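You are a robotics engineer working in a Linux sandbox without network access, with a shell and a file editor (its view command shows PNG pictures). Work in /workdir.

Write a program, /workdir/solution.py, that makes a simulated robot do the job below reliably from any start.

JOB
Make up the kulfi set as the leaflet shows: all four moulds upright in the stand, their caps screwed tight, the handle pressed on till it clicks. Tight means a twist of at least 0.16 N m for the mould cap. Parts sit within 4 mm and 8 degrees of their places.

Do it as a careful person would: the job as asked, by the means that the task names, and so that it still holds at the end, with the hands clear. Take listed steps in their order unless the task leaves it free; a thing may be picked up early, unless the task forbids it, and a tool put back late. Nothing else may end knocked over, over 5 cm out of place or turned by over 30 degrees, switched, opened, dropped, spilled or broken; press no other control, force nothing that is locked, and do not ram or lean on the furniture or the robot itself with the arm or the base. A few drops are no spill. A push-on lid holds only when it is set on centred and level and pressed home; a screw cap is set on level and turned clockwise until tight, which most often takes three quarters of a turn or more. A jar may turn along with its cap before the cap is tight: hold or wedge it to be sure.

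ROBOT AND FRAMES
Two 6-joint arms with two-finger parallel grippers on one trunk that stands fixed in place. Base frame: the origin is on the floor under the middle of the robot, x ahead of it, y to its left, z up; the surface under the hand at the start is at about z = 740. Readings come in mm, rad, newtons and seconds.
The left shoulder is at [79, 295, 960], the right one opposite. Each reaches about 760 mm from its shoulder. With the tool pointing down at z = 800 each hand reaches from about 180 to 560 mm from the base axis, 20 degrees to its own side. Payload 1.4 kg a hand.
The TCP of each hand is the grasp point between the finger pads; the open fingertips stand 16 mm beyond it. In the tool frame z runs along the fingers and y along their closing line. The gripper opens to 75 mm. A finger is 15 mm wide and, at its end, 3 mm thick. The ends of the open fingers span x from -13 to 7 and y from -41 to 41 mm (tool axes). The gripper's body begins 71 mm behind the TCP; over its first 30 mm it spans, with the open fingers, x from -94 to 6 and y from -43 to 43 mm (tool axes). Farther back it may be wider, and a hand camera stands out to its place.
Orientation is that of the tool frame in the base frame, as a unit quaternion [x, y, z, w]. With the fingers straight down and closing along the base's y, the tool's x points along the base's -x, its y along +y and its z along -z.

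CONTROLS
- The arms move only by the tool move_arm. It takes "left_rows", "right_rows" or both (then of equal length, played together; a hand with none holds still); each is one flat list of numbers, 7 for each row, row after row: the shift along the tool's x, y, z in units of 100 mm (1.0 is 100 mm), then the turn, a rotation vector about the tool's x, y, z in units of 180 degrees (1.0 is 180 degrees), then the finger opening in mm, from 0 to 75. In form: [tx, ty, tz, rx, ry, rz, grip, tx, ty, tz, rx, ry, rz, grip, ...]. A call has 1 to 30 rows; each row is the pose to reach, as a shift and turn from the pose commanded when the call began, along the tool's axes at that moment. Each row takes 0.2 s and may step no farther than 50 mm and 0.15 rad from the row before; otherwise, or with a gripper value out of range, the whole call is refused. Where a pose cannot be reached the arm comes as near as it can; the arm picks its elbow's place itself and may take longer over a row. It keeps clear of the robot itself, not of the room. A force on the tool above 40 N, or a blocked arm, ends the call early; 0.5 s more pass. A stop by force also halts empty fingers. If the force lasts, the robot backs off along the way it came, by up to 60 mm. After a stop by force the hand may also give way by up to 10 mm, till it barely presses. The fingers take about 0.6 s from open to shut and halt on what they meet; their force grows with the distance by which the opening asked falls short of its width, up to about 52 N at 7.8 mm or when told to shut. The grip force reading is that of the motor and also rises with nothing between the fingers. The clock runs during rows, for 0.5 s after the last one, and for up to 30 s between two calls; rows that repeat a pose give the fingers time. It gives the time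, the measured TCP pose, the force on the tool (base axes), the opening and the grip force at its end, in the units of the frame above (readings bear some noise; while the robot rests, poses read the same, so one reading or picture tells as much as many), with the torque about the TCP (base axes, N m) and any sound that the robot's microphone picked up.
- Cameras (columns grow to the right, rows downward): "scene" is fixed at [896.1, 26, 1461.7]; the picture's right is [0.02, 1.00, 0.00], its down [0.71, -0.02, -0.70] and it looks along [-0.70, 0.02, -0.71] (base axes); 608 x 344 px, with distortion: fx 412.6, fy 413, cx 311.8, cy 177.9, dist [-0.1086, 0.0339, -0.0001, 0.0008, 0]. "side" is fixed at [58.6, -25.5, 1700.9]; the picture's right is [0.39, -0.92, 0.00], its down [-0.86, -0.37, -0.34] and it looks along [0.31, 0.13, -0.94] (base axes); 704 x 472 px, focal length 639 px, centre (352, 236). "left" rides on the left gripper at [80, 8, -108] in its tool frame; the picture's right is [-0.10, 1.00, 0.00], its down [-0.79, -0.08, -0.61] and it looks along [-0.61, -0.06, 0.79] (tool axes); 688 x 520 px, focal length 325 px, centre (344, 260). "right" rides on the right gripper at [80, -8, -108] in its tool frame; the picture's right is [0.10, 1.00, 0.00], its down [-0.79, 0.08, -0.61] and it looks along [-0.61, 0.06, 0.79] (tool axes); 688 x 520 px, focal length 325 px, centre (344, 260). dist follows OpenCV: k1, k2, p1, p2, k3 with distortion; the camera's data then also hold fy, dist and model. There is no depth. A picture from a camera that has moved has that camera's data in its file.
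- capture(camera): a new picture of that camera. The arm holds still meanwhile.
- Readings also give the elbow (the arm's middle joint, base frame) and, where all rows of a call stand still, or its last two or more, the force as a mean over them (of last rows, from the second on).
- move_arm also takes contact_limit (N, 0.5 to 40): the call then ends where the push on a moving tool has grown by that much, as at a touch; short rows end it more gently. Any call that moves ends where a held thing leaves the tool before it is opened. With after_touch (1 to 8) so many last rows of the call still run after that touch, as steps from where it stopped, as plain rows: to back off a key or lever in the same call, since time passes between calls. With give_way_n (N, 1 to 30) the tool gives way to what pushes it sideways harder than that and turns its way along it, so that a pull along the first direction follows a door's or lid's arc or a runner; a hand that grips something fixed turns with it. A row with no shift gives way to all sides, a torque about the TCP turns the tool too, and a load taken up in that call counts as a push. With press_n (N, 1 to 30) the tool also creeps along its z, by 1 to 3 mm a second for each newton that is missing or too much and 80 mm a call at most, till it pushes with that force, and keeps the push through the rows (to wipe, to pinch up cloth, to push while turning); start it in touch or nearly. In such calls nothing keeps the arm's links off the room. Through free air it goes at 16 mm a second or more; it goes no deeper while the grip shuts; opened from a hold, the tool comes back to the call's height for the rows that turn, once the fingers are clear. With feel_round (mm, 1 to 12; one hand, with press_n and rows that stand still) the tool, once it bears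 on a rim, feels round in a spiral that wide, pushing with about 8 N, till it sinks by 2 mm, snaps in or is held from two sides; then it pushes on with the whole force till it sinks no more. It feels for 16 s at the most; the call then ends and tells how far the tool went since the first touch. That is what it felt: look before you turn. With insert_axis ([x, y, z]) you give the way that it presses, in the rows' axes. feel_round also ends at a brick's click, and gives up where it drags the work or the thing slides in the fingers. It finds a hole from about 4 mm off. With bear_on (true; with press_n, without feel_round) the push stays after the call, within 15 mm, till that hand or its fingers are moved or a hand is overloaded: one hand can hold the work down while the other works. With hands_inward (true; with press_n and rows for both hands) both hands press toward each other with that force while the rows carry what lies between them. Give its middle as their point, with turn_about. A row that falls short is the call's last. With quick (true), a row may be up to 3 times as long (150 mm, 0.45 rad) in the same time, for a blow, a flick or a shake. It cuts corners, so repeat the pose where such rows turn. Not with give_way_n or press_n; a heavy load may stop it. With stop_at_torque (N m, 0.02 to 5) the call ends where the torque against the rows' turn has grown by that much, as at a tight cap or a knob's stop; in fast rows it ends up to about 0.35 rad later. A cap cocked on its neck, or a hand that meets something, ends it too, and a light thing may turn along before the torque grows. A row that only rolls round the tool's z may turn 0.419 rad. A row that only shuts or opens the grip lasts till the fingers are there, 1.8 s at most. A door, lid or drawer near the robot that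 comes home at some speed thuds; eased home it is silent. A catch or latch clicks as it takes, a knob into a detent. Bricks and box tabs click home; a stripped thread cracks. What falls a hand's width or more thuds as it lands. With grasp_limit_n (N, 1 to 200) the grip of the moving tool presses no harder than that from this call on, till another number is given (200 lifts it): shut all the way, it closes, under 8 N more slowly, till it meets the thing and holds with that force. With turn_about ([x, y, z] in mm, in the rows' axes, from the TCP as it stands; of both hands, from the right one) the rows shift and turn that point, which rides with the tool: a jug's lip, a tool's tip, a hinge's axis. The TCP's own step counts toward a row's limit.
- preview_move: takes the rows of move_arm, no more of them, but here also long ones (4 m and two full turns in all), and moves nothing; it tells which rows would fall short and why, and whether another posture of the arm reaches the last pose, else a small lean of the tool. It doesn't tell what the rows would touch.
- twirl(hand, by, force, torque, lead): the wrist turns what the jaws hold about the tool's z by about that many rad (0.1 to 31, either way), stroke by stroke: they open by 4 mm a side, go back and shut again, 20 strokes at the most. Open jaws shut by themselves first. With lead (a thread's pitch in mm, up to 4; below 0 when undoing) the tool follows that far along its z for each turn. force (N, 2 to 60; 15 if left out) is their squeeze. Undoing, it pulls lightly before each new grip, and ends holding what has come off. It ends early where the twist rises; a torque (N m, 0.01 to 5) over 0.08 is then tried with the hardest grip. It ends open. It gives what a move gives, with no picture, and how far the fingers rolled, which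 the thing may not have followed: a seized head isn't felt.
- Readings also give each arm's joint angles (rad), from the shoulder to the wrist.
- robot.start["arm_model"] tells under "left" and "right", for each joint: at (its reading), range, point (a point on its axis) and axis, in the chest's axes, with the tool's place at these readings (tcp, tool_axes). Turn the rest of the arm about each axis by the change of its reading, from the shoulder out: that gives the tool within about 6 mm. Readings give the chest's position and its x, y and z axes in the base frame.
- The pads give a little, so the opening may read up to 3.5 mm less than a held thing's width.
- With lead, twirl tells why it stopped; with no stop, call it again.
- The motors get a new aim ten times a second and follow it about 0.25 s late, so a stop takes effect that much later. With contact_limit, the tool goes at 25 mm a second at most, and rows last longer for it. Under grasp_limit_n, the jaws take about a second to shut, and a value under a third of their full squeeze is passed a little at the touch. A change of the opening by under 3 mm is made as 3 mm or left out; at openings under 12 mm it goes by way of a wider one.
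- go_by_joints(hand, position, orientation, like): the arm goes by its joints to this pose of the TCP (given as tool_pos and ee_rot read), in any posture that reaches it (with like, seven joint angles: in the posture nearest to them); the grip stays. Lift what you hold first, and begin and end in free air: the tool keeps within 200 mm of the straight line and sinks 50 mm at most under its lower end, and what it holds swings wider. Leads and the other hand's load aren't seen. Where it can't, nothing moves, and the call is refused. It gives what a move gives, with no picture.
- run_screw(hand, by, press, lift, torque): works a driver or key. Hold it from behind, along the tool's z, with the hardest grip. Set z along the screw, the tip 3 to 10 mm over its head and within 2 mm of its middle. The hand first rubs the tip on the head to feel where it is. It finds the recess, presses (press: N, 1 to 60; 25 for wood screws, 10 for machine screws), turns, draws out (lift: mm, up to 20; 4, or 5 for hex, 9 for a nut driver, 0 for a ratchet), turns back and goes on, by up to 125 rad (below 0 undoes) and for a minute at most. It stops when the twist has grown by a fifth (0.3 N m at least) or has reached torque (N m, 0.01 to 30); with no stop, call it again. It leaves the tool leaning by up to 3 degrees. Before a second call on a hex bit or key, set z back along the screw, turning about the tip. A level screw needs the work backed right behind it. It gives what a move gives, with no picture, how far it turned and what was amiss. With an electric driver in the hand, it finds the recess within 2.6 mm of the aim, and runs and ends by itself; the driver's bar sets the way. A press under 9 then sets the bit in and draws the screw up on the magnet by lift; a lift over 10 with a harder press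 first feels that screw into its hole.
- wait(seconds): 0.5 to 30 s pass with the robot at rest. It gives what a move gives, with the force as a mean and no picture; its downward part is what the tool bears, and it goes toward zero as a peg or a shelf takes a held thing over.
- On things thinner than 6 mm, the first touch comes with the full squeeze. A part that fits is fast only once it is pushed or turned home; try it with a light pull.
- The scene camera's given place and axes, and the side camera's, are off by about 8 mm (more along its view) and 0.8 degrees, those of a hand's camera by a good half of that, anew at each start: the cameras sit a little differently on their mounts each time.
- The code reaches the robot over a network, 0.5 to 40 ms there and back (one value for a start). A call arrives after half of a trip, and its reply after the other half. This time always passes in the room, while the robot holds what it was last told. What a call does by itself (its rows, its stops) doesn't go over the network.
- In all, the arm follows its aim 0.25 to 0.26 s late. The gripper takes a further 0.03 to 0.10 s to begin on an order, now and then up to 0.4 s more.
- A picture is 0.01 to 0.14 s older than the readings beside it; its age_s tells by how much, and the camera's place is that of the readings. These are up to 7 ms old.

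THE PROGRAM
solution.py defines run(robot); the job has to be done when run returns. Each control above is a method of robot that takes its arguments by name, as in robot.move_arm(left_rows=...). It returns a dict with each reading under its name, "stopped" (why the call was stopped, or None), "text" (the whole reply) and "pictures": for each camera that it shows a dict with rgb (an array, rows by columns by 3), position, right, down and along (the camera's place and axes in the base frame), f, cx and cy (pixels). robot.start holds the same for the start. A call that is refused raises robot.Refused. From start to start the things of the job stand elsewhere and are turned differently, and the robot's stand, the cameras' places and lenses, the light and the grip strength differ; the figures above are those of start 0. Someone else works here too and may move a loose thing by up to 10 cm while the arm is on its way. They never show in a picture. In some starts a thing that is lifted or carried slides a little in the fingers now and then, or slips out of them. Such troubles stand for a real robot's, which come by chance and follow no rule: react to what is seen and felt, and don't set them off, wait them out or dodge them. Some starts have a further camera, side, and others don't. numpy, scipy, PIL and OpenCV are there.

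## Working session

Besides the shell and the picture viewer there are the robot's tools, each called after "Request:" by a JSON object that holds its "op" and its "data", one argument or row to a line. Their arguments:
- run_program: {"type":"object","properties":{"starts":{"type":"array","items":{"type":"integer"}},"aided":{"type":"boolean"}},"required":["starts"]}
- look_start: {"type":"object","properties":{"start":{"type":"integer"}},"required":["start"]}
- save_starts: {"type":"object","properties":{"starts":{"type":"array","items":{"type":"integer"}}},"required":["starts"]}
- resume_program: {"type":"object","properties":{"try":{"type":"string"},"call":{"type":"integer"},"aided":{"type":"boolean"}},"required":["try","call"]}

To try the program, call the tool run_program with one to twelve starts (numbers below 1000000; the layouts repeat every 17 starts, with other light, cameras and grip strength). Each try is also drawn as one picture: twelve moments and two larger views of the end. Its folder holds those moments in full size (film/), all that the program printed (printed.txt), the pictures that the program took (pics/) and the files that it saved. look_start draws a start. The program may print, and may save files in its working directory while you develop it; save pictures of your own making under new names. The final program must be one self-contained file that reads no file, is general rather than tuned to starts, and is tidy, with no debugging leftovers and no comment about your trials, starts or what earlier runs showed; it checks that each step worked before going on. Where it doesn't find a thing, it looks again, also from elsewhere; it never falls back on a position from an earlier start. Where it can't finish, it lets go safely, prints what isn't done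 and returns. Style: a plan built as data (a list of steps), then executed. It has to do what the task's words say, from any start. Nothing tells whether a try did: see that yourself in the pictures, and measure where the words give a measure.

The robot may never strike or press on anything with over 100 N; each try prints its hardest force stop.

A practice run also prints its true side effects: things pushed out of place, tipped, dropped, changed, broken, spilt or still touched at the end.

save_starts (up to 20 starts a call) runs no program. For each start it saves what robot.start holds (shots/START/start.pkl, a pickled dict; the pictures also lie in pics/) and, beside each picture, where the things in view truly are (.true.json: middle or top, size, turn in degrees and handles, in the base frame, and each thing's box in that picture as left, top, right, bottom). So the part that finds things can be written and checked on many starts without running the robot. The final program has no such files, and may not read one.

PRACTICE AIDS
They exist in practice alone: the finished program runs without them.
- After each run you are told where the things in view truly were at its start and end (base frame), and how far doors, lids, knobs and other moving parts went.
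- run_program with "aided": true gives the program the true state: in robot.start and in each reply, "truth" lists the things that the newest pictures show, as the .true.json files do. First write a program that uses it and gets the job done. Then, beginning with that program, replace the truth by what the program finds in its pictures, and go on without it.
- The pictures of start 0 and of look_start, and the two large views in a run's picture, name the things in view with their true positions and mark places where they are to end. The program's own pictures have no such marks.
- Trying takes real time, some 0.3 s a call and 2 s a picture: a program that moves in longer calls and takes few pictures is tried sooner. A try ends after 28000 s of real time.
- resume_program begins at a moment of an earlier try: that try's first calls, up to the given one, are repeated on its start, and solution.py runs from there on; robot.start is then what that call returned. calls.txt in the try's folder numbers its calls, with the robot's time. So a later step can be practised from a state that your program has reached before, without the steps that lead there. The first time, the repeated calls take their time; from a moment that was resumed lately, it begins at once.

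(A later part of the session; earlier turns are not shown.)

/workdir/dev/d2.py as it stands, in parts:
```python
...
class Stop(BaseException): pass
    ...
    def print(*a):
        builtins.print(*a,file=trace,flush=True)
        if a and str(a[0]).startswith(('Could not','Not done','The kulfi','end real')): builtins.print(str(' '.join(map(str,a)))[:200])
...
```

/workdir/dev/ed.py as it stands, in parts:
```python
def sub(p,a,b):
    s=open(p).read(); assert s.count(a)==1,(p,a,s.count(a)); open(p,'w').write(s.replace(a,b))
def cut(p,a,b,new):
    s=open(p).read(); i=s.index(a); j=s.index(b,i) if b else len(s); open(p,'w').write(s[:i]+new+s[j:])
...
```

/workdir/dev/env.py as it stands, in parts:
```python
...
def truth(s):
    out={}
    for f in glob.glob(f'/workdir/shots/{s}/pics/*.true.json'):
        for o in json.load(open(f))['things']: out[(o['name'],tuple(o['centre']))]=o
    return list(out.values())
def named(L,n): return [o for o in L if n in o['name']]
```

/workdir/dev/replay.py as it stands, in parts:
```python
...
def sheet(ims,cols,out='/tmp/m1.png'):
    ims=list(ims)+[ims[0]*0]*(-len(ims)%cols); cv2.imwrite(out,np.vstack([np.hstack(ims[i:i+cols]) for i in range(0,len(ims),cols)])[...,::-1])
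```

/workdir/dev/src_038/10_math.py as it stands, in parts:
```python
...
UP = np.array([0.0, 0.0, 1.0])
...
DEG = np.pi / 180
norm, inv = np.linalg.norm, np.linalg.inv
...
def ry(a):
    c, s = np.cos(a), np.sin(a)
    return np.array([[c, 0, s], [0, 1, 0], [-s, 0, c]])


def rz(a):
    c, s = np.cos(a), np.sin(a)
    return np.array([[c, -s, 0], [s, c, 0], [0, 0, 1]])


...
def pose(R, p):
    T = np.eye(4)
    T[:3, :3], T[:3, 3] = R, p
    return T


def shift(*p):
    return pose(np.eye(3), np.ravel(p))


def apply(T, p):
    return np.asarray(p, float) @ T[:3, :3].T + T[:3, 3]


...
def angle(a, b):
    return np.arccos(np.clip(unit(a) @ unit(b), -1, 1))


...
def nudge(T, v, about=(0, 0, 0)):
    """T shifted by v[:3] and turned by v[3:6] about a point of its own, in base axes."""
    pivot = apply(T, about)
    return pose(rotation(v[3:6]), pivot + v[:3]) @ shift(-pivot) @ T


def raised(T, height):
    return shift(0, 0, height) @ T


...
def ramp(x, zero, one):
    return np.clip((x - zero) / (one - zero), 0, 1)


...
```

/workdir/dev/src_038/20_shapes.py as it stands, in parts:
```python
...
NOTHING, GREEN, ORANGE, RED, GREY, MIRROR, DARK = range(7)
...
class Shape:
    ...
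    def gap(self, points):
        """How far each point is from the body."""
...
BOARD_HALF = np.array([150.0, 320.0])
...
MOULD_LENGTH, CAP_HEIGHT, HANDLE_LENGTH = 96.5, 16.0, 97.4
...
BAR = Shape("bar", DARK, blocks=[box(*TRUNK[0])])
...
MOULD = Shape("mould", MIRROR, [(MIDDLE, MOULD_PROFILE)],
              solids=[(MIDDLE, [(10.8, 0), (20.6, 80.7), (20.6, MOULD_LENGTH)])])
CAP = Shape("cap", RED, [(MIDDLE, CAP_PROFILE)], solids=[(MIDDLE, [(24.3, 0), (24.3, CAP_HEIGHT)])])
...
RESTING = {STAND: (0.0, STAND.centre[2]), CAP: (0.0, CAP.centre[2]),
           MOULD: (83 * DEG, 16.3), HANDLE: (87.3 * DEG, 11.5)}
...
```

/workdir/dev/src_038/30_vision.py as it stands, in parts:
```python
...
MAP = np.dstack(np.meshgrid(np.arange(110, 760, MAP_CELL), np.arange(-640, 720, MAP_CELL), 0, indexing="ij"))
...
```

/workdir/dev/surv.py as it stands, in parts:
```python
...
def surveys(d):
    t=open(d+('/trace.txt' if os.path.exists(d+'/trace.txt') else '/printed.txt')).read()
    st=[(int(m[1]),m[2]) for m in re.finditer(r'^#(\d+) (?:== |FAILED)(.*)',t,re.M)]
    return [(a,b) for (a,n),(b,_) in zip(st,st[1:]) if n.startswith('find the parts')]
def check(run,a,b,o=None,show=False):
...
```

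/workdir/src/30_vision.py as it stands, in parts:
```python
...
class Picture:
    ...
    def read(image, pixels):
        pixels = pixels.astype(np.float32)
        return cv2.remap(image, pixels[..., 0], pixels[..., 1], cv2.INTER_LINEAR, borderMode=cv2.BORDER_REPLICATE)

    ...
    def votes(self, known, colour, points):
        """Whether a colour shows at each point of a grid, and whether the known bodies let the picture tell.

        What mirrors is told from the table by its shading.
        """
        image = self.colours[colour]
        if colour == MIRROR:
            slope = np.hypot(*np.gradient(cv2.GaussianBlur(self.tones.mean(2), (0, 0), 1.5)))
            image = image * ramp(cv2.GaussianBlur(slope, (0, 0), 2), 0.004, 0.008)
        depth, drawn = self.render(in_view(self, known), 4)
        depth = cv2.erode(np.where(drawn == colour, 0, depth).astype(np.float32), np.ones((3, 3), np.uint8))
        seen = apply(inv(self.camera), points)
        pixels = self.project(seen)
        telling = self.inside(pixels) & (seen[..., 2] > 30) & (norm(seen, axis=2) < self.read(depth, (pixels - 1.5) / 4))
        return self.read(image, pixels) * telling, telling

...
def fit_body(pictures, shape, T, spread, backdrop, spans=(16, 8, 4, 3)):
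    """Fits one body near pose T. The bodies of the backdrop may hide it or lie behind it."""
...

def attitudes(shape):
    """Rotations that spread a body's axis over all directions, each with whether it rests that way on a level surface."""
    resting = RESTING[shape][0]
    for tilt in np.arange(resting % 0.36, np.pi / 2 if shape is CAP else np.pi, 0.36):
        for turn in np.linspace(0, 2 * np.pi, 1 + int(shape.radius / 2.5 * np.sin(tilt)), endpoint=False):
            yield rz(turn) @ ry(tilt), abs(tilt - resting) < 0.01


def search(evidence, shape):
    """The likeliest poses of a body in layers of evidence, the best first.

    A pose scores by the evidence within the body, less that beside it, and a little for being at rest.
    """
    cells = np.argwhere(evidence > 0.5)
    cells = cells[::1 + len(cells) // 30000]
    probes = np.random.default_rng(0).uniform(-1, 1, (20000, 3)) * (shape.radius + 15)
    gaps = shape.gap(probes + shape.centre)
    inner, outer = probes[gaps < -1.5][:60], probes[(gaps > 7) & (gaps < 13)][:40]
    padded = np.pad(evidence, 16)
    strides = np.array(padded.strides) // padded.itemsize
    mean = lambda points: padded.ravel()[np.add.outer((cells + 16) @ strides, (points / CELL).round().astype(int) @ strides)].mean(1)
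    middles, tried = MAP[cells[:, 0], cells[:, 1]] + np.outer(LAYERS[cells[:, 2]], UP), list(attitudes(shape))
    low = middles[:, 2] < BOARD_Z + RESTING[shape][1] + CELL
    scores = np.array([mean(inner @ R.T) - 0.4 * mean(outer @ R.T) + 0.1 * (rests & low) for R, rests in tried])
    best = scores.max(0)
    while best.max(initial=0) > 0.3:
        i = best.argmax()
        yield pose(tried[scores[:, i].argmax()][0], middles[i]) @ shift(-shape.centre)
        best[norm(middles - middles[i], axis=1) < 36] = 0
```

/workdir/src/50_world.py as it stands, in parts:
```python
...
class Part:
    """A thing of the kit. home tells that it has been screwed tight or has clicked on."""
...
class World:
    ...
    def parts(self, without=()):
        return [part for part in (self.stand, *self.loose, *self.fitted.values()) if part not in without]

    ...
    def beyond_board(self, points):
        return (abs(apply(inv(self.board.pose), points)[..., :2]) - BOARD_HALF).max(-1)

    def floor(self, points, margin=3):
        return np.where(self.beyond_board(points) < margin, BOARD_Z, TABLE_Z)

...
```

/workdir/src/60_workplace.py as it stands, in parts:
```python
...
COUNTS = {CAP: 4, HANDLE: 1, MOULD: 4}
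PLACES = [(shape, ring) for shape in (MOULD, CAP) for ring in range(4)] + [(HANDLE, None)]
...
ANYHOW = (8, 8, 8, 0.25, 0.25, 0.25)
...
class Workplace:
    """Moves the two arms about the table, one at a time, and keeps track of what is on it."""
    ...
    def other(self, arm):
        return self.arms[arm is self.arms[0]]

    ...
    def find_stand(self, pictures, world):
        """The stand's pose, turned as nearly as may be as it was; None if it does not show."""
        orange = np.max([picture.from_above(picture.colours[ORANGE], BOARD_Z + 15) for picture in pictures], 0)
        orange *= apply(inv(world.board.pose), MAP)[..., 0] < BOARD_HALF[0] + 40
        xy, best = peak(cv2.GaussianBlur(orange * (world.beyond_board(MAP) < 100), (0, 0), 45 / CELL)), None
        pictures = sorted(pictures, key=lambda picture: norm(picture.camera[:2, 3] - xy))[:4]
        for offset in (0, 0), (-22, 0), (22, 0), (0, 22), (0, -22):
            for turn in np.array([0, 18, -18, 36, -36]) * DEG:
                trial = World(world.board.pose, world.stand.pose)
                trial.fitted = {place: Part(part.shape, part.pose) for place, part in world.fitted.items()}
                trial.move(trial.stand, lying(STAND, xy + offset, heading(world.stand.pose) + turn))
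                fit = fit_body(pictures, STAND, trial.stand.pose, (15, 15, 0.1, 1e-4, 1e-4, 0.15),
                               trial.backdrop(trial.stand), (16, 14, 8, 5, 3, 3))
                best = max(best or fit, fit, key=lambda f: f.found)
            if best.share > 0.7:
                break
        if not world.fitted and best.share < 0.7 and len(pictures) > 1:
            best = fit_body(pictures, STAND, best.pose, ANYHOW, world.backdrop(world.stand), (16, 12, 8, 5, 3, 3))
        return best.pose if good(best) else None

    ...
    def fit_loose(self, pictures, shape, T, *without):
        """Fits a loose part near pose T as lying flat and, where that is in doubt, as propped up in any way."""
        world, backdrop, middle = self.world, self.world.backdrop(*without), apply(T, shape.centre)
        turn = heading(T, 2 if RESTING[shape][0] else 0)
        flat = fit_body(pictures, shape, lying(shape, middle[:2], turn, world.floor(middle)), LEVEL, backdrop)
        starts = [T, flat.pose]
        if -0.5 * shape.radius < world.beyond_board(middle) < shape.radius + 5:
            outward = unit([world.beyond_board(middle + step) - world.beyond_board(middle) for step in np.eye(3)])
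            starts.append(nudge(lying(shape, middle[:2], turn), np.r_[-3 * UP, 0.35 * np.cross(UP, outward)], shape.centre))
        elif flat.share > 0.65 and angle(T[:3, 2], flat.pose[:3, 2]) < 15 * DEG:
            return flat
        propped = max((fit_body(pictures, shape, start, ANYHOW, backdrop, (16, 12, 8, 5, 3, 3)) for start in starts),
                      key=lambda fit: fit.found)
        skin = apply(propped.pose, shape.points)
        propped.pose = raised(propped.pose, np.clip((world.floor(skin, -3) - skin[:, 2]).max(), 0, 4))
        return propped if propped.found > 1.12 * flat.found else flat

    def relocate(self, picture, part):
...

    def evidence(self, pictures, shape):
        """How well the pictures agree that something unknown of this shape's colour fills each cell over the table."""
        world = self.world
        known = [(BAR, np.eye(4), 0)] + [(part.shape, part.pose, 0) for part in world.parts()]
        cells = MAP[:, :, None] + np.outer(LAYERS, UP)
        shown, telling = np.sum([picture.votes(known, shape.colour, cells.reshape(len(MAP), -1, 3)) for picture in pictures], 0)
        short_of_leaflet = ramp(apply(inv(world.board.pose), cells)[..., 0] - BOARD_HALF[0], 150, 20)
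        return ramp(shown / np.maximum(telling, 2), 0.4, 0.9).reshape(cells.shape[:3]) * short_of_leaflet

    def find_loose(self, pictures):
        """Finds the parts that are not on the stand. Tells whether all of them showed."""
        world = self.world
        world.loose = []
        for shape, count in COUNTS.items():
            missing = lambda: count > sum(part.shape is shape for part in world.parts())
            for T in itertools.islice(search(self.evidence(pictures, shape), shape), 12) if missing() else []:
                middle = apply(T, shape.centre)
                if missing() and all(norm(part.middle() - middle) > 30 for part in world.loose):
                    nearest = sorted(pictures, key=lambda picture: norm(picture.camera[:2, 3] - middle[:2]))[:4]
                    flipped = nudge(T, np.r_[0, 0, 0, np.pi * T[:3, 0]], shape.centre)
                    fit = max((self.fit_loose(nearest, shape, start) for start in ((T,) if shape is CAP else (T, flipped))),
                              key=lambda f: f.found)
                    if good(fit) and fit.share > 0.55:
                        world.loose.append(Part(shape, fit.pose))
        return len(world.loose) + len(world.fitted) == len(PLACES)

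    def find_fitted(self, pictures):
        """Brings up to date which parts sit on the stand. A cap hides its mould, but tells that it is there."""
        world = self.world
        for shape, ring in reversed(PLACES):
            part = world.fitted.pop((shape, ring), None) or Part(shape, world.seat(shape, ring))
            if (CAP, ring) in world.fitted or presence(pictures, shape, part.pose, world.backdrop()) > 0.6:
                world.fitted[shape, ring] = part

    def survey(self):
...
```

```bash
cd /workdir && cat dev/off.py dev/ed.py dev/d2.py dev/d_common.py dev/brief.sh; ls runs | tail -50; nproc
```

```text
# offline: job state from a run + pictures from its log.  J=Off(run,state_call); p=J.pic(call)
exec(open('/workdir/dev/replay.py').read()); exec(open('/workdir/dev/d2.py').read().split('_run=run')[0])
class Off:
    def __init__(s,run,n,base=0,k=None,state_run=None):
        s.L=load_log(f'/workdir/runs/{run}/log.pkl'); s.base=base
        class R: start=start(int(run.split('start')[1].split('_')[0])%17); Refused=Exception
        s.R=R; s.job=Job(Tap(R)); load_state(s.job,open(f'/workdir/runs/{state_run or run}/state_{n}.pkl','rb').read()); s.world=s.job.world
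    def goto(s,call):
        for name,k,r in s.L[:call-s.base]:
            if name=='move_arm':
                s.job.arms[0].reply.update(r)
    def pic(s,call):
        s.goto(call); name,k,r=s.L[call-1-s.base]; assert name=='capture',name
        arm=[a for a in s.job.arms if a.name==k['camera']][0]; s.R.capture=staticmethod(lambda **k: r); s.arm=arm; s.truth=r.get('truth'); return arm.look()
    def calls(s,a=0,b=None):
        for i,(name,k,r) in list(enumerate(s.L,1+s.base))[a and a-1-s.base:b and b-s.base]:
            if name!='move_arm': print(i,name,k.get('camera')); continue
            h='left' if 'left_rows' in k else 'right'; print(i,h,len(k[h+'_rows'])//7,'t',r['t'],r[h+'_tool_pos'],'F',r[h+'_ft_force'],'M',r[h+'_wrist_torque'],'g',r[h+'_grip_width'],*[l for l in extra(r) if 'stops so far' not in l])
def sub(p,a,b):
    s=open(p).read(); assert s.count(a)==1,(p,a,s.count(a)); open(p,'w').write(s.replace(a,b))
def cut(p,a,b,new):
    s=open(p).read(); i=s.index(a); j=s.index(b,i) if b else len(s); open(p,'w').write(s[:i]+new+s[j:])
M,S,V,A,W,K,J,R=['/workdir/src/'+n+'.py' for n in '10_math 20_shapes 30_vision 40_arm 50_world 60_workplace 70_job 90_run'.split()]
D2='/workdir/dev/d2.py'
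# ---- dev only: logging, state saving, resuming
import base64, io, zlib
SHAPES={s.name:s for s in (BOARD,STAND,MOULD,CAP,HANDLE)}
class Pk(pickle.Pickler):
    def persistent_id(s,o):
        if isinstance(o,Shape): return o.name
        if isinstance(o,Tap): return 'robot'
        if o is World or o is Part: return o.__name__
def dump_state(job):
    b=io.BytesIO(); arms=[{k:v for k,v in a.__dict__.items() if k not in('reply','sightings')} for a in job.arms]
    Pk(b).dump(({k:v for k,v in job.__dict__.items() if k not in ('arms','robot')},arms)); return b.getvalue()
def load_state(job,data):
    class U(pickle.Unpickler):
        def persistent_load(s,i): return job.robot if i=='robot' else SHAPES.get(i) or globals()[i]
        def find_class(s,m,n): return globals()[n] if n in ('Part','World') else super().find_class(m,n)
    d,arms=U(io.BytesIO(data)).load(); job.__dict__.update(d)
    for a,x in zip(job.arms,arms): a.__dict__.update(x)
    if job.world:
        for p in [job.world.board]+job.world.parts(): p.pose=pose(Rotation.from_matrix(p.pose[:3,:3]).as_matrix(),p.pose[:3,3])
def save_log(robot):
    for n,k,r in robot.log:
        for p in r.get('pictures',{}).values():
            if p['rgb'].ndim==3: p['rgb']=cv2.imencode('.jpg',p['rgb'][...,::-1],[cv2.IMWRITE_JPEG_QUALITY,97,cv2.IMWRITE_JPEG_SAMPLING_FACTOR,cv2.IMWRITE_JPEG_SAMPLING_FACTOR_444])[1]
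    pickle.dump(robot.log,open('log.pkl','wb'))
def load_log(path):
    L=pickle.load(open(path,'rb'))
    for n,k,r in L:
        for p in r.get('pictures',{}).values():
            if p['rgb'].ndim<3: p['rgb']=cv2.imdecode(p['rgb'],1)[...,::-1].copy()
    return L
QUICK=False
JOB=[]; STATE=None; BASE=0; UNTIL=None; STOP_ON_FAIL=False; VERBOSE=True
def wrap(cls,name,after):
    old=getattr(cls,name)
    def f(s,*a,**k):
        r=old(s,*a,**k); after(s,r,*a,**k); return r
    setattr(cls,name,f)
def N(s): return '#%d'%(BASE+len(s.robot.log))
def instrument():
    wrap(Arm,'settle',lambda s,r,T,*a,**k: print('    ',N(s),'settle %.1f'%r,T[:3,3],'trim',s.trim*1e3) if VERBOSE or r>(a[0] if a else .7)*1.5 else None)
    wrap(Job,'shut',lambda s,r,arm,shape: print('    ',N(s),'shut',shape.name,arm.name,arm.opening(),arm.reading('grasp_force'),arm.tool()[:3,3],'z',arm.tool()[:3,2]*90) if s.other(arm).grip else None)
    def lk(s,r,arm):
        if arm.held and VERBOSE: print('    ',N(s),'held',versus(s.robot,arm.held.shape,arm.holding()),'in tool',apply(arm.held.pose,arm.held.shape.centre),np.degrees(arm.held.pose[:3,2]))
    wrap(Workplace,'look',lk)
    wrap(Workplace,'relocate',lambda s,r,p,part: print('    ',N(s),'seen',versus(s.robot,part.shape,part.pose)) if VERBOSE else None)
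    wrap(Job,'sunk',lambda s,r,arm,ring,force: print('    ',N(s),'sunk %.1f'%r,force,'F',arm.reading('ft_force'),'tilt %.1f'%np.degrees(angle(arm.holding()[:3,2],UP))))
    wrap(Job,'stroke',lambda s,r,t,at,a,b,tw: print('    ',N(s),'tight',t.name,round((a-b)/DEG),'twists',' '.join('%.0f'%(100*v) for v in tw[7:]),t.reading('wrist_torque')[2],s.other(t).reading('wrist_torque')[2]) if r else None)
    wrap(Job,'hook_on',lambda s,r,arm,T,out: print('    ',N(s),'hooked',arm.name,out*10,'skew %.1f'%(skew(s.world.stand.pose)/DEG),'raw sunk %.1f'%(s.world.seat(CAP,0,ENTRY)[2,3]-arm.holding()[2,3]-1)))
    wrap(Job,'screw_stance',lambda s,r,ring: print('    ',N(s),'stance',r and (r.holder.name,round(float(r.cost),2),len(r.turns),round(angle(-r.hold[:3,2],UP)/DEG),round(angle(-r.turning[:3,2],UP)/DEG)),'skew %.1f'%(skew(s.world.stand.pose)/DEG)))
    wrap(Workplace,'calibrate_arm',lambda s,r,arm: print('    ',N(s),'calibrated',arm.name,arm.error[:3],np.degrees(arm.error[3:12]),arm.error[12:15],np.degrees(arm.error[15:])))
    wrap(Arm,'settle',lambda s,r,*a,**k: open(f'state_{N(s)[1:]}.pkl','wb').write(dump_state(JOB[0])))
    def sv(s,r):
        print('    ',N(s),'fitted',[(k[0].name,k[1]) for k in s.world.fitted])
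        for p in [s.world.stand]+s.world.loose: print('       ',versus(s.robot,p.shape,p.pose))
    wrap(Workplace,'survey',sv)
_presence=presence
def presence(*a):
    v=_presence(*a)
    if VERBOSE: print("       presence",a[1].name,v)
    return v
_run=run; _Job=Job
class Stop(BaseException): pass
def run(robot):
    global Job,PLAN
    global print
    import builtins; trace=open('trace.txt','w')
    def print(*a):
        builtins.print(*a,file=trace,flush=True)
        if a and str(a[0]).startswith(('Could not','Not done','The kulfi','end real')): builtins.print(str(' '.join(map(str,a)))[:200])
    robot=Tap(robot); instrument(); job=_Job(robot); JOB.append(job)
    if QUICK:   # only one cap is screwed all the way
        full=int(abs(robot.start['left_tool_pos'][0])*10)%4; _t=_Job.tighten_cap; _s=_Job.stroke; cur=[0]
        def tighten_cap(s,ring): cur[0]=ring; return _t(s,ring)
        _Job.tighten_cap=tighten_cap; _Job.stroke=lambda s,*a: _s(s,*a) or cur[0]!=full
    if STATE: load_state(job,zlib.decompress(base64.b64decode(STATE)))
    def logged(step):
        def action(job,*a):
            n=BASE+len(robot.log); open(f'state_{n}.pkl','wb').write(dump_state(job))
            print(f'#{n} == {step.title}  (real {time.time()-robot.t0:.0f}, busy {robot.busy:.0f}, t {robot.log[-1][2].get("t") if robot.log else 0})')
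            if UNTIL and step.title.startswith(UNTIL): raise Stop()
            try: return getattr(job,step.action.__name__)(*a)
            except Failed:
                print(N(job),'FAILED at',[f.name for f in traceback.extract_tb(__import__('sys').exc_info()[2])][1:])
                if STOP_ON_FAIL: traceback.print_exc(limit=0); raise Stop()
                raise
        return step._replace(action=action)
    PLAN=[logged(s) for s in PLAN]; Job=lambda r: job
    try: _run(robot)
    except Stop: pass
    except Exception: traceback.print_exc()
    print('end real',round(time.time()-robot.t0),'calls',len(robot.log))
    save_log(robot)
# ---- dev only
import pickle, time, traceback
np.set_printoptions(suppress=True, precision=1, linewidth=200)
class Tap:
    """records all calls"""
    def __init__(s, robot): s._r=robot; s.start=robot.start; s.Refused=robot.Refused; s.log=[]; s.truth={}; s.note(robot.start); s.t0=time.time(); s.busy=0
    def note(s, r):
        for n in {o['name'] for o in r.get('truth') or []}: s.truth[n]=[o for o in r['truth'] if o['name']==n]
    def __getattr__(s, name):
        def f(**k):
            t=time.time(); r=getattr(s._r,name)(**k); s.busy+=time.time()-t; s.log.append((name,k,r)); s.note(r)
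            if name!='capture':
                ex=[l for l in extra(r) if not l.startswith('stops so far')]
                if ex: print('    >>',len(s.log),*ex)
            return r
        return f
def extra(r):
    return [l for l in r['text'].split('\n') if not l.startswith(('left_','right_','t:','chest','left joints','right joints'))]
def show(a,tag=''):
    T=a.tool(); r=a.reply; h=a.name; e=a.read_pose()[:3,3]-a.command[:3,3]
    print(f'#{len(a.robot.log)}',tag,h,'t',r['t'],T[:3,3],'z',np.degrees(T[:2,2]),'lag',e,'F',r[h+'_ft_force'],'M',r[h+'_wrist_torque'],'g',r[h+'_grip_width'],r[h+'_grasp_force'])
TRUE_NAME={'stand':'kulfi stand','mould':'kulfi mould','cap':'mould cap','handle':'stand handle','kit board':'green kit board'}
def versus(robot,shape,T):
    c=apply(T,shape.centre); L=robot.truth.get(TRUE_NAME[shape.name]); txt=f'{shape.name} {c} tilt {np.degrees(angle(T[:3,2],UP)):.1f} dir {np.degrees(np.arctan2(T[1,2],T[0,2])):.0f}'
    if not L: return txt
    o=min(L,key=lambda o:norm(np.array(o['centre'])-c)); return txt+f" | true {o['centre']} tilt {o['tilt']} off {c-o['centre']}"
def P(x,y,z,yaw=0,pitch=0,roll=0): return pose(rz(yaw*DEG)@ry(-pitch*DEG)@DOWN@rz(roll*DEG),[x,y,z])
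#!/bin/bash
# brief.sh RUNDIR... : the notable lines
for d in "$@"; do echo "=== $d"; grep -v "settle [012]\.\| held \|presence\| seen \| shut \|^        " $d/trace.txt | cut -c1-200; done
017_start0
018_start0
019_start0
020_start0
021_start0
022_start0
023_start0
024_start0
025_start0
026_start0
027_start0
028_start0
029_start0
030_start0
031_start0
032_start0
033_start18
033_start23
033_start27
034_start18
034_start23
034_start27
035_start18
035_start23
035_start31
036_start35
036_start36
036_start37
036_start38
037_start39
037_start41
037_start42
037_start43
037_start45
037_start46
037_start47
037_start49
037_start50
038_start41
038_start43
038_start51
038_start52
038_start53
038_start54
038_start55
038_start56
038_start57
038_start59
038_start61
038_start62
2
```

```bash
cd /workdir && cat > dev/cand.py <<'EOF'
# candidates of one survey, verbosely.  cand.py RUN STATE
exec(open('/workdir/dev/surv.py').read().split("if __name__")[0])
run,a=sys.argv[1],int(sys.argv[2]); b=dict(surveys('/workdir/runs/'+run))[a]
_fl2=Workplace.fit_loose
def fl2(s,pics,shape,T,*w):
    f=_fl2(s,pics,shape,T,*w); print('  ',shape.name,apply(T,shape.centre),'tilt %.0f'%(angle(T[:3,2],UP)/DEG),'->',apply(f.pose,shape.centre),'tilt %.0f share %.2f found %.0f'%(angle(f.pose[:3,2],UP)/DEG,f.share,f.found)); return f
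Workplace.fit_loose=fl2
o=check(run,a,b,show=True)
EOF
cat dev/replay.py dev/env.py; python3 dev/cand.py 038_start62 235
```

```text
# offline replay of a logged run: Replay(run,start) acts as the robot, returning the logged replies in order
exec(open('/workdir/dev/env.py').read()); exec(open('/workdir/dev/d_common.py').read())
class Replay:
    class Refused(Exception): pass
    def __init__(s,run,start_): s.L=pickle.load(open(f'/workdir/runs/{run}/log.pkl','rb')); s.i=0; s.start=start_
    def __getattr__(s,name):
        def f(**k):
            n,kk,r=s.L[s.i]; assert n==name,(s.i,n,name); s.i+=1; return r
        return f
def overlay(p,bodies,out=None,zoom=1):
    im=cv2.resize(p.rgb,None,fx=zoom,fy=zoom,interpolation=cv2.INTER_CUBIC); scene=in_view(p,bodies)
    for i,(sh,T,wt) in enumerate(scene):
        if wt:
            for u in p.edges(scene,i)['pixels']: cv2.circle(im,tuple(int(round(v)) for v in (u+.5)*zoom-.5),0 if zoom<2 else 1,(255,255,0),-1)
    if out: cv2.imwrite(out,im[...,::-1])
    return im
def crop(p,bodies,point,half=70,zoom=3):
    u=p.project(apply(inv(p.camera),point)); im=np.pad(overlay(p,bodies,zoom=zoom),((400*zoom,)*2,(400*zoom,)*2,(0,0))); x,y=((np.clip(u,-300,p.size+300)+400)*zoom).astype(int)
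    return im[y-half*zoom:y+half*zoom,x-half*zoom:x+half*zoom]
def sheet(ims,cols,out='/tmp/m1.png'):
    ims=list(ims)+[ims[0]*0]*(-len(ims)%cols); cv2.imwrite(out,np.vstack([np.hstack(ims[i:i+cols]) for i in range(0,len(ims),cols)])[...,::-1])
import pickle,sys,time,json,glob,os
for f in sorted(glob.glob('/workdir/src/[0-9]*.py')): exec(compile(open(f).read(),f,'exec'))
np.set_printoptions(suppress=True, precision=1, linewidth=200)
def start(s): return pickle.load(open(f'/workdir/shots/{s}/start.pkl','rb'))
def truth(s):
    out={}
    for f in glob.glob(f'/workdir/shots/{s}/pics/*.true.json'):
        for o in json.load(open(f))['things']: out[(o['name'],tuple(o['centre']))]=o
    return list(out.values())
def named(L,n): return [o for o in L if n in o['name']]
   cap [ 385. -185.  755.] tilt 0 -> [ 381.4 -185.6  759.5] tilt 0 share 0.93 found 151
   cap [ 495. -295.  755.] tilt 0 -> [ 493.2 -293.4  759.5] tilt 0 share 0.99 found 190
   cap [ 340. -330.  755.] tilt 0 -> [ 337.9 -331.   759.2] tilt 0 share 1.00 found 88
   cap [315. -80. 755.] tilt 0 -> [317.  -83.  759.1] tilt 0 share 0.99 found 195
   handle [ 430. -340.  780.] tilt 149 -> [ 430.2 -338.7  783.3] tilt 147 share 0.33 found 17
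   handle [ 430. -340.  780.] tilt 31 -> [ 432.1 -333.9  763.5] tilt 87 share 0.12 found 21
   handle [605. -80. 775.] tilt 46 -> [606.4 -80.7 779.3] tilt 48 share 0.34 found 14
   handle [605. -80. 775.] tilt 134 -> [602.9 -78.9 751.5] tilt 87 share 0.17 found 15
   handle [570. -90. 820.] tilt 149 -> [573.5 -89.4 815.8] tilt 137 share 0.43 found 25
   handle [570. -90. 820.] tilt 31 -> [572.  -88.5 819. ] tilt 36 share 0.34 found 21
   handle [ 465. -355.  740.] tilt 46 -> [ 465.4 -354.1  763.5] tilt 87 share 0.15 found 30
   handle [ 465. -355.  740.] tilt 134 -> [ 465.8 -356.4  761.5] tilt 94 share 0.17 found 30
   handle [ 590. -220.  835.] tilt 129 -> [ 594.  -219.8  765.4] tilt 100 share 0.20 found 34
   handle [ 590. -220.  835.] tilt 51 -> [ 594.3 -221.9  765.7] tilt 69 share 0.13 found 20
   handle [ 430. -370.  750.] tilt 87 -> [ 425.1 -369.6  759.3] tilt 80 share 0.47 found 60
   handle [ 430. -370.  750.] tilt 93 -> [ 419.3 -375.9  757.8] tilt 95 share 0.98 found 122
   mould [605. -70. 750.] tilt 83 -> [607.4 -70.  769. ] tilt 67 share 0.53 found 49
   mould [605. -70. 750.] tilt 97 -> [607.2 -72.1 756.3] tilt 83 share 0.44 found 49
   mould [605.  85. 755.] tilt 83 -> [610.8  81.5 768.7] tilt 80 share 0.61 found 120
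   mould [605.  85. 755.] tilt 97 -> [608.   80.3 770. ] tilt 87 share 0.52 found 103
038_start62 235 left pics 0 missing 0 fits 20 least share 0.61 stand tilt 0.2 9 s 
      cap [ 381.4 -185.6  759.5] off [-0.6 -1.6 -0.5] tilt 0 +0 share 0.93 found 151 
      cap [ 493.2 -293.4  759.5] off [-0.8 -2.4 -0.5] tilt 0 +0 share 0.99 found 190 
      cap [ 337.9 -331.   759.2] off [-2.1 -2.  -0.8] tilt 0 +0 share 1.00 found 88 
      cap [317.  -83.  759.1] off [ 0.  -1.  -0.9] tilt 0 +0 share 0.99 found 195 
      handle [ 419.3 -375.9  757.8] off [-1.7 -2.9  0.8] tilt 96 -1 share 0.98 found 122 
      mould [610.8  81.5 768.7] off [179.8 -16.5 -31.3] tilt 0 +80 share 0.61 found 120
```

```bash
cd /workdir && cat > /tmp/t1.py <<'EOF'
exec(open('/workdir/dev/surv.py').read().split("if __name__")[0])
run,a='038_start62',235; b=dict(surveys('/workdir/runs/'+run))[a]
o=check(run,a,b)
print(len(o.pics),[p.camera[:3,3] for p in o.pics])
sheet([cv2.resize(p.rgb,None,fx=.7,fy=.7) for p in o.pics],3)
EOF
python3 /tmp/t1.py
```

```text
038_start62 235 left pics 0 missing 0 fits 20 least share 0.61 stand tilt 0.2 9 s 
      mould [610.8  81.5 768.7] off [179.8 -16.5 -31.3] tilt 0 +80 share 0.61 found 120
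6 [array([ 262.5,  142. , 1029.3]), array([ 308.6,  248.1, 1057.3]), array([ 375.2,  189. , 1033.6]), array([ 242.2, -205.8, 1035.5]), array([ 298.2, -310.4, 1056.2]), array([ 360. , -253.6, 1033.7])]
```

View /tmp/m1.png

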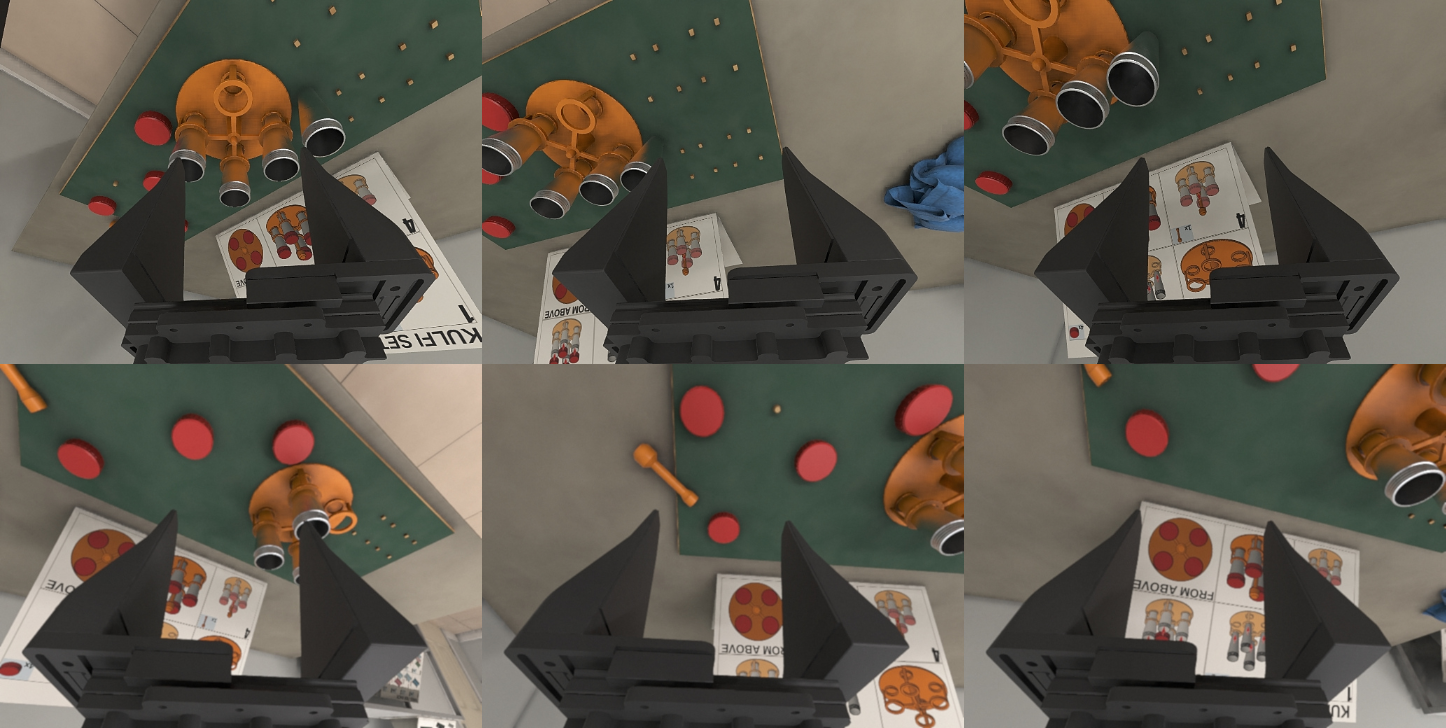

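```bash
cd /workdir && cat > /tmp/t2.py <<'EOF'
exec(open('/workdir/dev/env.py').read())
for s in range(17):
    L=truth(s); b=named(L,'kit board')[0]; c=np.array(b['centre'])
    print(s,c[:2],b.get('turn'),[(o['name'][:14],list(np.array(o['centre'])-c),o.get('size'),o.get('turn')) for o in L if not any(n in o['name'] for n in ('kit board','mould','stand','cap'))])
print(L[0].keys())
for s in range(17):
    L=truth(s); b=named(L,'kit board')[0]; c=np.array(b['centre'])
    print(s,[(o['name'][-3:],[int(v) for v in np.array(o['centre'])-c],o['tilt']) for o in L if o['name'] in ('mould cap','stand handle')])
EOF
python3 /tmp/t2.py | sed 's/np.int64(\([-0-9]*\))/\1/g; s/np.float64(\([-0-9.]*\))/\1/g' | cut -c1-330
```

```text
0 [365.  55.] None [('kulfi set leaf', [275.0, 5.0, 123.0], [420.0, 193.0, 265.0], None)]
1 [465. 105.] None []
2 [365.  55.] None [('kulfi set leaf', [284.0, -68.0, 123.0], [420.0, 193.0, 265.0], None)]
3 [365. 105.] None [('kulfi set leaf', [302.0, 16.0, 123.0], [420.0, 193.0, 265.0], None)]
4 [465. 105.] None []
5 [465.  55.] None [('kulfi set leaf', [283.0, 99.0, 123.0], [420.0, 193.0, 265.0], None)]
6 [415.  55.] None [('kulfi set leaf', [283.0, 75.0, 123.0], [420.0, 193.0, 265.0], None)]
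7 [415.   5.] None [('kulfi set leaf', [300.0, 15.0, 123.0], [420.0, 193.0, 265.0], None)]
8 [365. 105.] None [('kulfi set leaf', [297.0, -35.0, 123.0], [420.0, 193.0, 265.0], None)]
9 [415. 105.] None [('kulfi set leaf', [270.0, 69.0, 123.0], [420.0, 193.0, 265.0], None)]
10 [315.  55.] None [('kulfi set leaf', [294.0, 84.0, 123.0], [420.0, 193.0, 265.0], None)]
11 [415. -45.] None [('kulfi set leaf', [291.0, -37.0, 123.0], [420.0, 193.0, 265.0], None)]
12 [465.   5.] None []
13 [365.   5.] None [('kulfi set leaf', [278.0, 62.0, 123.0], [420.0, 193.0, 265.0], None)]
14 [465.   5.] None []
15 [415.  55.] None [('kulfi set leaf', [292.0, -41.0, 123.0], [420.0, 193.0, 265.0], None)]
16 [315. -45.] None [('kulfi set leaf', [299.0, 20.0, 123.0], [420.0, 193.0, 265.0], None)]
dict_keys(['name', 'centre', 'size', 'yaw', 'tilt', 'foot_top_z', 'box'])
0 [('cap', [-83, 66, 10], 0), ('cap', [-2, -289, 10], 0), ('cap', [91, -212, 10], 0), ('cap', [-76, -157, 10], 0), ('dle', [-99, -252, 13], 87)]
1 [('cap', [54, -329, 7], 24), ('cap', [60, -152, 10], 0), ('cap', [-32, -329, 7], 24), ('cap', [-76, -238, 10], 0), ('dle', [-103, 70, 13], 87)]
2 [('cap', [83, -232, 10], 0), ('cap', [-90, -271, 10], 0), ('cap', [48, -143, 10], 0), ('cap', [120, -332, 6], 21), ('dle', [-2, -327, 7], 96)]
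3 [('cap', [140, -334, 5], 18), ('cap', [-39, -305, 10], 0), ('cap', [74, -129, 10], 0), ('cap', [-81, -200, 10], 0), ('dle', [80, -300, 13], 87)]
4 [('cap', [61, -329, 7], 24), ('cap', [-101, -4, 10], 0), ('cap', [-86, -308, 10], 0), ('cap', [133, -267, 10], 0), ('dle', [-12, 132, 13], 87)]
5 [('cap', [-106, 76, 10], 0), ('cap', [34, -326, 9], 27), ('cap', [116, -237, 10], 0), ('cap', [119, -327, 8], 25), ('dle', [-48, -255, 13], 87)]
6 [('cap', [-99, -105, 10], 0), ('cap', [-92, 27, 10], 0), ('cap', [-82, 107, 10], 0), ('cap', [112, -191, 10], 0), ('dle', [15, 108, 15], 90)]
7 [('cap', [-11, -286, 10], 0), ('cap', [-94, -299, 10], 0), ('cap', [8, -174, 10], 0), ('cap', [160, -270, 7], 23), ('dle', [-98, 9, 13], 87)]
8 [('cap', [40, -316, 10], 0), ('cap', [-102, -260, 10], 0), ('cap', [68, -131, 10], 0), ('cap', [72, -231, 10], 0), ('dle', [-17, -170, 13], 87)]
9 [('cap', [87, -150, 10], 0), ('cap', [-18, -132, 10], 0), ('cap', [81, -328, 8], 24), ('cap', [-85, -260, 10], 0), ('dle', [128, -229, 9], 93)]
10 [('cap', [24, -209, 10], 0), ('cap', [-92, 18, 10], 0), ('cap', [-90, -258, 10], 0), ('cap', [25, -124, 10], 0), ('dle', [-105, -67, 13], 87)]
11 [('cap', [-33, -139, 10], 0), ('cap', [79, -246, 10], 0), ('cap', [-98, -37, 10], 0), ('cap', [-75, -284, 10], 0), ('dle', [6, -328, 7], 96)]
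12 [('cap', [-81, -133, 10], 0), ('cap', [-96, -310, 10], 0), ('cap', [-97, -48, 10], 0), ('cap', [64, -236, 10], 0), ('dle', [-37, -238, 13], 87)]
13 [('cap', [-20, -326, 9], 27), ('cap', [-94, -51, 10], 0), ('cap', [13, -139, 10], 0), ('cap', [53, -253, 10], 0), ('dle', [-102, -220, 13], 87)]
14 [('cap', [0, -282, 10], 0), ('cap', [-84, -75, 10], 0), ('cap', [109, -145, 10], 0), ('cap', [75, -292, 10], 0), ('dle', [150, -298, 8], 97)]
15 [('cap', [-56, -155, 10], 0), ('cap', [50, -188, 10], 0), ('cap', [-71, -296, 10], 0), ('cap', [46, -329, 7], 24), ('dle', [-92, -72, 13], 87)]
16 [('cap', [-53, -277, 10], 0), ('cap', [167, -309, 5], 17), ('cap', [-95, -131, 10], 0), ('cap', [41, -310, 10], 0), ('dle', [118, -164, 13], 85)]
```

```bash
cd /workdir && diff dev/src_038/60_workplace.py src/60_workplace.py | grep '^<' | head -90
```

```text
<         score, xy, turn = search(picture.from_above(picture.colours[GREEN], BOARD_Z), BOARD, 0.0,
<                                  np.arange(-12, 13, 3) * DEG, 1)[0]
<         board = fit_body([picture], BOARD, pose(rz(turn), (*xy, BOARD_Z)), (15, 15, 0.1, 1e-4, 1e-4, 0.05),
<                          [(TABLE, np.eye(4), 0)], (8, 4, 3)).pose
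<         if score < 0.25 or stand is None:
<         orange = cv2.GaussianBlur(orange * (world.beyond_board(MAP) < 100), (0, 0), 45 / MAP_CELL)
<         xy, best = MAP[np.unravel_index(orange.argmax(), orange.shape)][:2], None
<     def fit_loose(self, pictures, shape, xy, turn, *without):
<         """Fits a loose part as lying flat and, at the board's edge or if that fits badly, as propped up."""
<         world, backdrop = self.world, self.world.backdrop(*without)
<         point = np.r_[xy, BOARD_Z]
<         flat = fit_body(pictures, shape, lying(shape, xy, turn, world.floor(point)), LEVEL, backdrop)
<         at_edge = -0.5 * shape.radius < world.beyond_board(point) < shape.radius + 5
<         if flat.share > 0.65 and not at_edge:
<         outward = unit([world.beyond_board(point + step) - world.beyond_board(point) for step in np.eye(3)])
<         tipped = nudge(lying(shape, xy, turn), np.r_[-3 * UP, 0.35 * np.cross(UP, outward)], shape.centre)
<         propped = max((fit_body(pictures, shape, T, ANYHOW, backdrop, (16, 12, 8, 5, 3, 3)) for T in (flat.pose, tipped)),
<         if part is self.world.stand:
<             self.world.move(part, lying(STAND, part.pose[:2, 3], heading(part.pose)))
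<             seen = self.refit([picture], part, LEVEL)
<             turn = 0.0 if part.shape is CAP else heading(part.pose, 2)
<             fit = self.fit_loose([picture], part.shape, part.middle()[:2], turn, part)
<             seen, part.pose = good(fit), fit.pose
<         if not seen:
<         """A map of where the pictures show this shape's colour that nothing known accounts for."""
<         known = [(BAR, np.eye(4), 0)] + [(part.shape, part.pose, 0) for part in self.world.parts()]
<         total, weight = 0, 1e-3
<         for picture in pictures:
<             free = (picture.render(in_view(picture, known), 4) == NOTHING).astype(np.float32)
<             free = cv2.resize(cv2.erode(free, np.ones((3, 3), np.uint8)), tuple(picture.size))
<             z = BOARD_Z + RESTING[shape][1]
<             near = (300 / norm(MAP + z * UP - picture.camera[:3, 3], axis=2)) ** 6
<             total = total + near * picture.from_above(picture.colours[shape.colour] * free, z)
<             weight = weight + near * picture.from_above(free, z)
<         allowed = self.world.beyond_board(MAP) < (-4 if shape is MOULD else 120)
<         off_leaflet = ramp(apply(inv(self.world.board.pose), MAP)[..., 0] - BOARD_HALF[0], 150, 20)
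<         return total / weight * allowed * off_leaflet
<             wanted = count - sum(part.shape is shape for part in world.fitted.values())
<             turns = [0.0] if shape is CAP else np.arange(0, 360, 10) * DEG
<             places = search(self.evidence(pictures, shape), shape, RESTING[shape][0], turns, wanted + 3) if wanted else []
<             for score, xy, turn in places:
<                 if wanted and score > 0.15:
<                     nearest = sorted(pictures, key=lambda picture: norm(picture.camera[:2, 3] - xy))[:4]
<                     fit = max((self.fit_loose(nearest, shape, xy, turn + flip)
<                                for flip in ((0,) if shape is CAP else (0, np.pi))), key=lambda f: f.found)
<                     if good(fit):
<                         wanted -= 1
```

```bash
cd /workdir && cat > /tmp/e.py <<'EOF'
exec(open('/workdir/dev/ed.py').read())
cut(V,'def attitudes(shape):',None,'''def attitudes(shape):
    """Rotations that spread a body's axis over all directions, each with whether it rests that way on a level surface."""
    resting = RESTING[shape][0]
    for tilt in np.arange(resting % 0.36, np.pi / 2 if shape is CAP else np.pi, 0.36):
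        for turn in np.linspace(0, 2 * np.pi, 1 + int(shape.radius / 2.5 * np.sin(tilt)), endpoint=False):
            yield rz(turn) @ ry(tilt), min(abs(tilt - resting), tilt) < 0.01


def search(evidence, floor, shape):
    """The likeliest poses of a body in layers of evidence over a floor, the best first.

    A pose scores by the evidence within the body, less that beside it, and a little for being at rest.
    Of an upright mould only the mouth shows, as its flanks mirror the floor.
    """
    cells = np.argwhere(evidence > 0.5)
    cells = cells[::1 + len(cells) // 30000]
    places = MAP[cells[:, 0], cells[:, 1]] + np.outer(LAYERS[cells[:, 2]], UP)
    probes = shape.centre + np.random.default_rng(0).uniform(-1, 1, (20000, 3)) * (shape.radius + 15)
    gaps = shape.gap(probes)
    padded = np.pad(evidence, 28)
    strides = np.array(padded.strides) // padded.itemsize
    mean = lambda points: padded.ravel()[np.add.outer((cells + 28) @ strides, (points / CELL).round().astype(int) @ strides)].mean(1)
    tried, scores = [], []
    for R, rests in attitudes(shape):
        shows = probes[:, 2] > (MOULD_LENGTH - 12 if shape is MOULD and R[2, 2] > 0.8 else -np.inf)
        inner, outer = probes[shows & (gaps < -1.5)][:60], probes[shows & (gaps > 7) & (gaps < 13)][:40]
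        T = pose(R, -R @ inner.mean(0))
        hover = places[:, 2] + apply(T, shape.points)[:, 2].min() - floor[cells[:, 0], cells[:, 1]]
        tried.append(T)
        scores.append(mean(apply(T, inner)) - 0.4 * mean(apply(T, outer))
                      + (0.1 + 0.1 * rests) * ramp(abs(hover), 14, 4) - ramp(hover, -12, -25))
    scores = np.array(scores)
    best = scores.max(0)
    while best.max(initial=0) > 0.4:
        i = best.argmax()
        yield shift(places[i]) @ tried[scores[:, i].argmax()]
        best[norm(places - places[i], axis=1) < 30] = 0


''')
sub(V,'''            image = image * ramp(cv2.GaussianBlur(slope, (0, 0), 2), 0.004, 0.008)''','''            image = np.maximum(image * ramp(cv2.GaussianBlur(slope, (0, 0), 2), 0.004, 0.008), self.colours[DARK])''')
cut(K,'    def evidence(self','    def find_fitted','''    def evidence(self, pictures, shape):
        """How well the pictures agree that something unknown of this shape's colour fills each cell over the table."""
        world = self.world
        known = [(BAR, np.eye(4), 0)] + [(part.shape, part.pose, 0) for part in world.parts()]
        cells = MAP[:, :, None] + np.outer(LAYERS, UP)
        shown, telling = np.sum([picture.votes(known, shape.colour, cells.reshape(len(MAP), -1, 3)) for picture in pictures], 0)
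        likely = ramp(world.toward_leaflet(cells), 150, 20) * (world.beyond_board(cells) < 170) * (cells[..., 2] >= world.floor(cells, -3))
        return ramp(shown / np.maximum(telling, 2), 0.4, 0.9).reshape(cells.shape[:3]) * likely

    def find_alike(self, pictures, shape, count):
        """The poses of up to so many loose parts of a shape. The leaflet's drawings make the test stricter near it."""
        world, fits = self.world, []
        for T in itertools.islice(search(self.evidence(pictures, shape), world.floor(MAP), shape), 10 + 2 * count):
            nearest = sorted(pictures, key=lambda picture: norm(picture.camera[:2, 3] - T[:2, 3]))[:4]
            starts = [T] if shape is CAP else [T, nudge(T, np.r_[0, 0, 0, np.pi * T[:3, 0]], shape.centre)]
            fit = max((self.fit_loose(nearest, shape, start) for start in starts), key=lambda fit: fit.found)
            middle = apply(fit.pose, shape.centre)
            rivals = [other for other in fits if norm(apply(other.pose, shape.centre) - middle) < 30]
            if (fit.share > 0.55 + 0.2 * (world.toward_leaflet(middle) > 0) and fit.found > 25
                    and all(fit.found > other.found for other in rivals)):
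                fits = sorted([fit] + [other for other in fits if other not in rivals], key=lambda fit: -fit.share)
            if len(fits) >= count and fits[count - 1].share > 0.7:
                break
        return [fit.pose for fit in fits[:count]]

    def find_loose(self, pictures):
        """Finds the parts that are not on the stand. Tells whether all of them showed."""
        world = self.world
        for shape, count in COUNTS.items():
            missing = count - sum(part.shape is shape for part in world.fitted.values())
            world.loose += [Part(shape, T) for T in self.find_alike(pictures, shape, missing)] if missing else []
        return len(world.loose) + len(world.fitted) == len(PLACES)

''')
sub(K,'''        orange *= apply(inv(world.board.pose), MAP)[..., 0] < BOARD_HALF[0] + 40
''','''        orange *= world.toward_leaflet(MAP) < 40
''')
sub(W,'''    def floor(self''','''    def toward_leaflet(self, points):
        """How far points lie beyond the board's far edge."""
        return apply(inv(self.board.pose), points)[..., 0] - BOARD_HALF[0]

    def floor(self''')
sub(K,'''        propped = max((fit_body(pictures, shape, start, ANYHOW, backdrop, (16, 12, 8, 5, 3, 3)) for start in starts),
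                      key=lambda fit: fit.found)
        skin = apply(propped.pose, shape.points)
        propped.pose = raised(propped.pose, np.clip((world.floor(skin, -3) - skin[:, 2]).max(), 0, 4))
        return propped if propped.found > 1.12 * flat.found else flat
''','''        best = flat
        for start in starts:
            fit = fit_body(pictures, shape, start, ANYHOW, backdrop, (16, 12, 8, 5, 3, 3))
            skin = apply(fit.pose, shape.points)
            sunk = max((world.floor(skin, -3) - skin[:, 2]).max(), 0)
            fit.pose = raised(fit.pose, sunk)
            if sunk < 8 and fit.found > max(1.12 * flat.found, best.found):
                best = fit
        return best
''')
EOF
python3 /tmp/e.py && python3 dev/cand.py 038_start62 235
```

```text
   cap [ 492.6 -289.1  760.8] tilt 0 -> [ 493.2 -293.4  759.6] tilt 0 share 0.99 found 189
   cap [ 382.6 -184.1  760.8] tilt 0 -> [ 381.4 -185.6  759.5] tilt 0 share 0.94 found 152
   cap [ 337.6 -329.1  760.8] tilt 0 -> [ 337.9 -331.   759.2] tilt 0 share 1.00 found 88
   cap [312.6 -79.1 760.8] tilt 0 -> [317.  -83.  759.1] tilt 0 share 0.99 found 195
   handle [ 421.8 -374.6  758.4] tilt 87 -> [ 419.4 -375.7  759.3] tilt 79 share 0.61 found 76
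   handle [ 421.8 -374.6  758.4] tilt 93 -> [ 418.9 -375.7  757.5] tilt 95 share 0.98 found 122
   mould [435.5  99.4 797.8] tilt 0 -> [432.1  97.2 802. ] tilt 0 share 0.88 found 128
   mould [435.5  99.4 797.8] tilt 180 -> [440.  100.5 801.8] tilt 175 share 0.41 found 77
038_start62 235 left pics 0 missing 0 fits 8 least share 0.88 stand tilt 0.2 5 s 
      cap [ 337.9 -331.   759.2] off [-2.1 -2.  -0.8] tilt 0 +0 share 1.00 found 88 
      cap [317.  -83.  759.1] off [-0.  -1.  -0.9] tilt 0 +0 share 0.99 found 195 
      cap [ 493.2 -293.4  759.6] off [-0.8 -2.4 -0.4] tilt 0 +0 share 0.99 found 189 
      cap [ 381.4 -185.6  759.5] off [-0.6 -1.6 -0.5] tilt 0 +0 share 0.94 found 152 
      handle [ 418.9 -375.7  757.5] off [-2.1 -2.7  0.5] tilt 96 -1 share 0.98 found 122 
      mould [432.1  97.2 802. ] off [ 1.1 -0.8  2. ] tilt 0 +0 share 0.88 found 128
```

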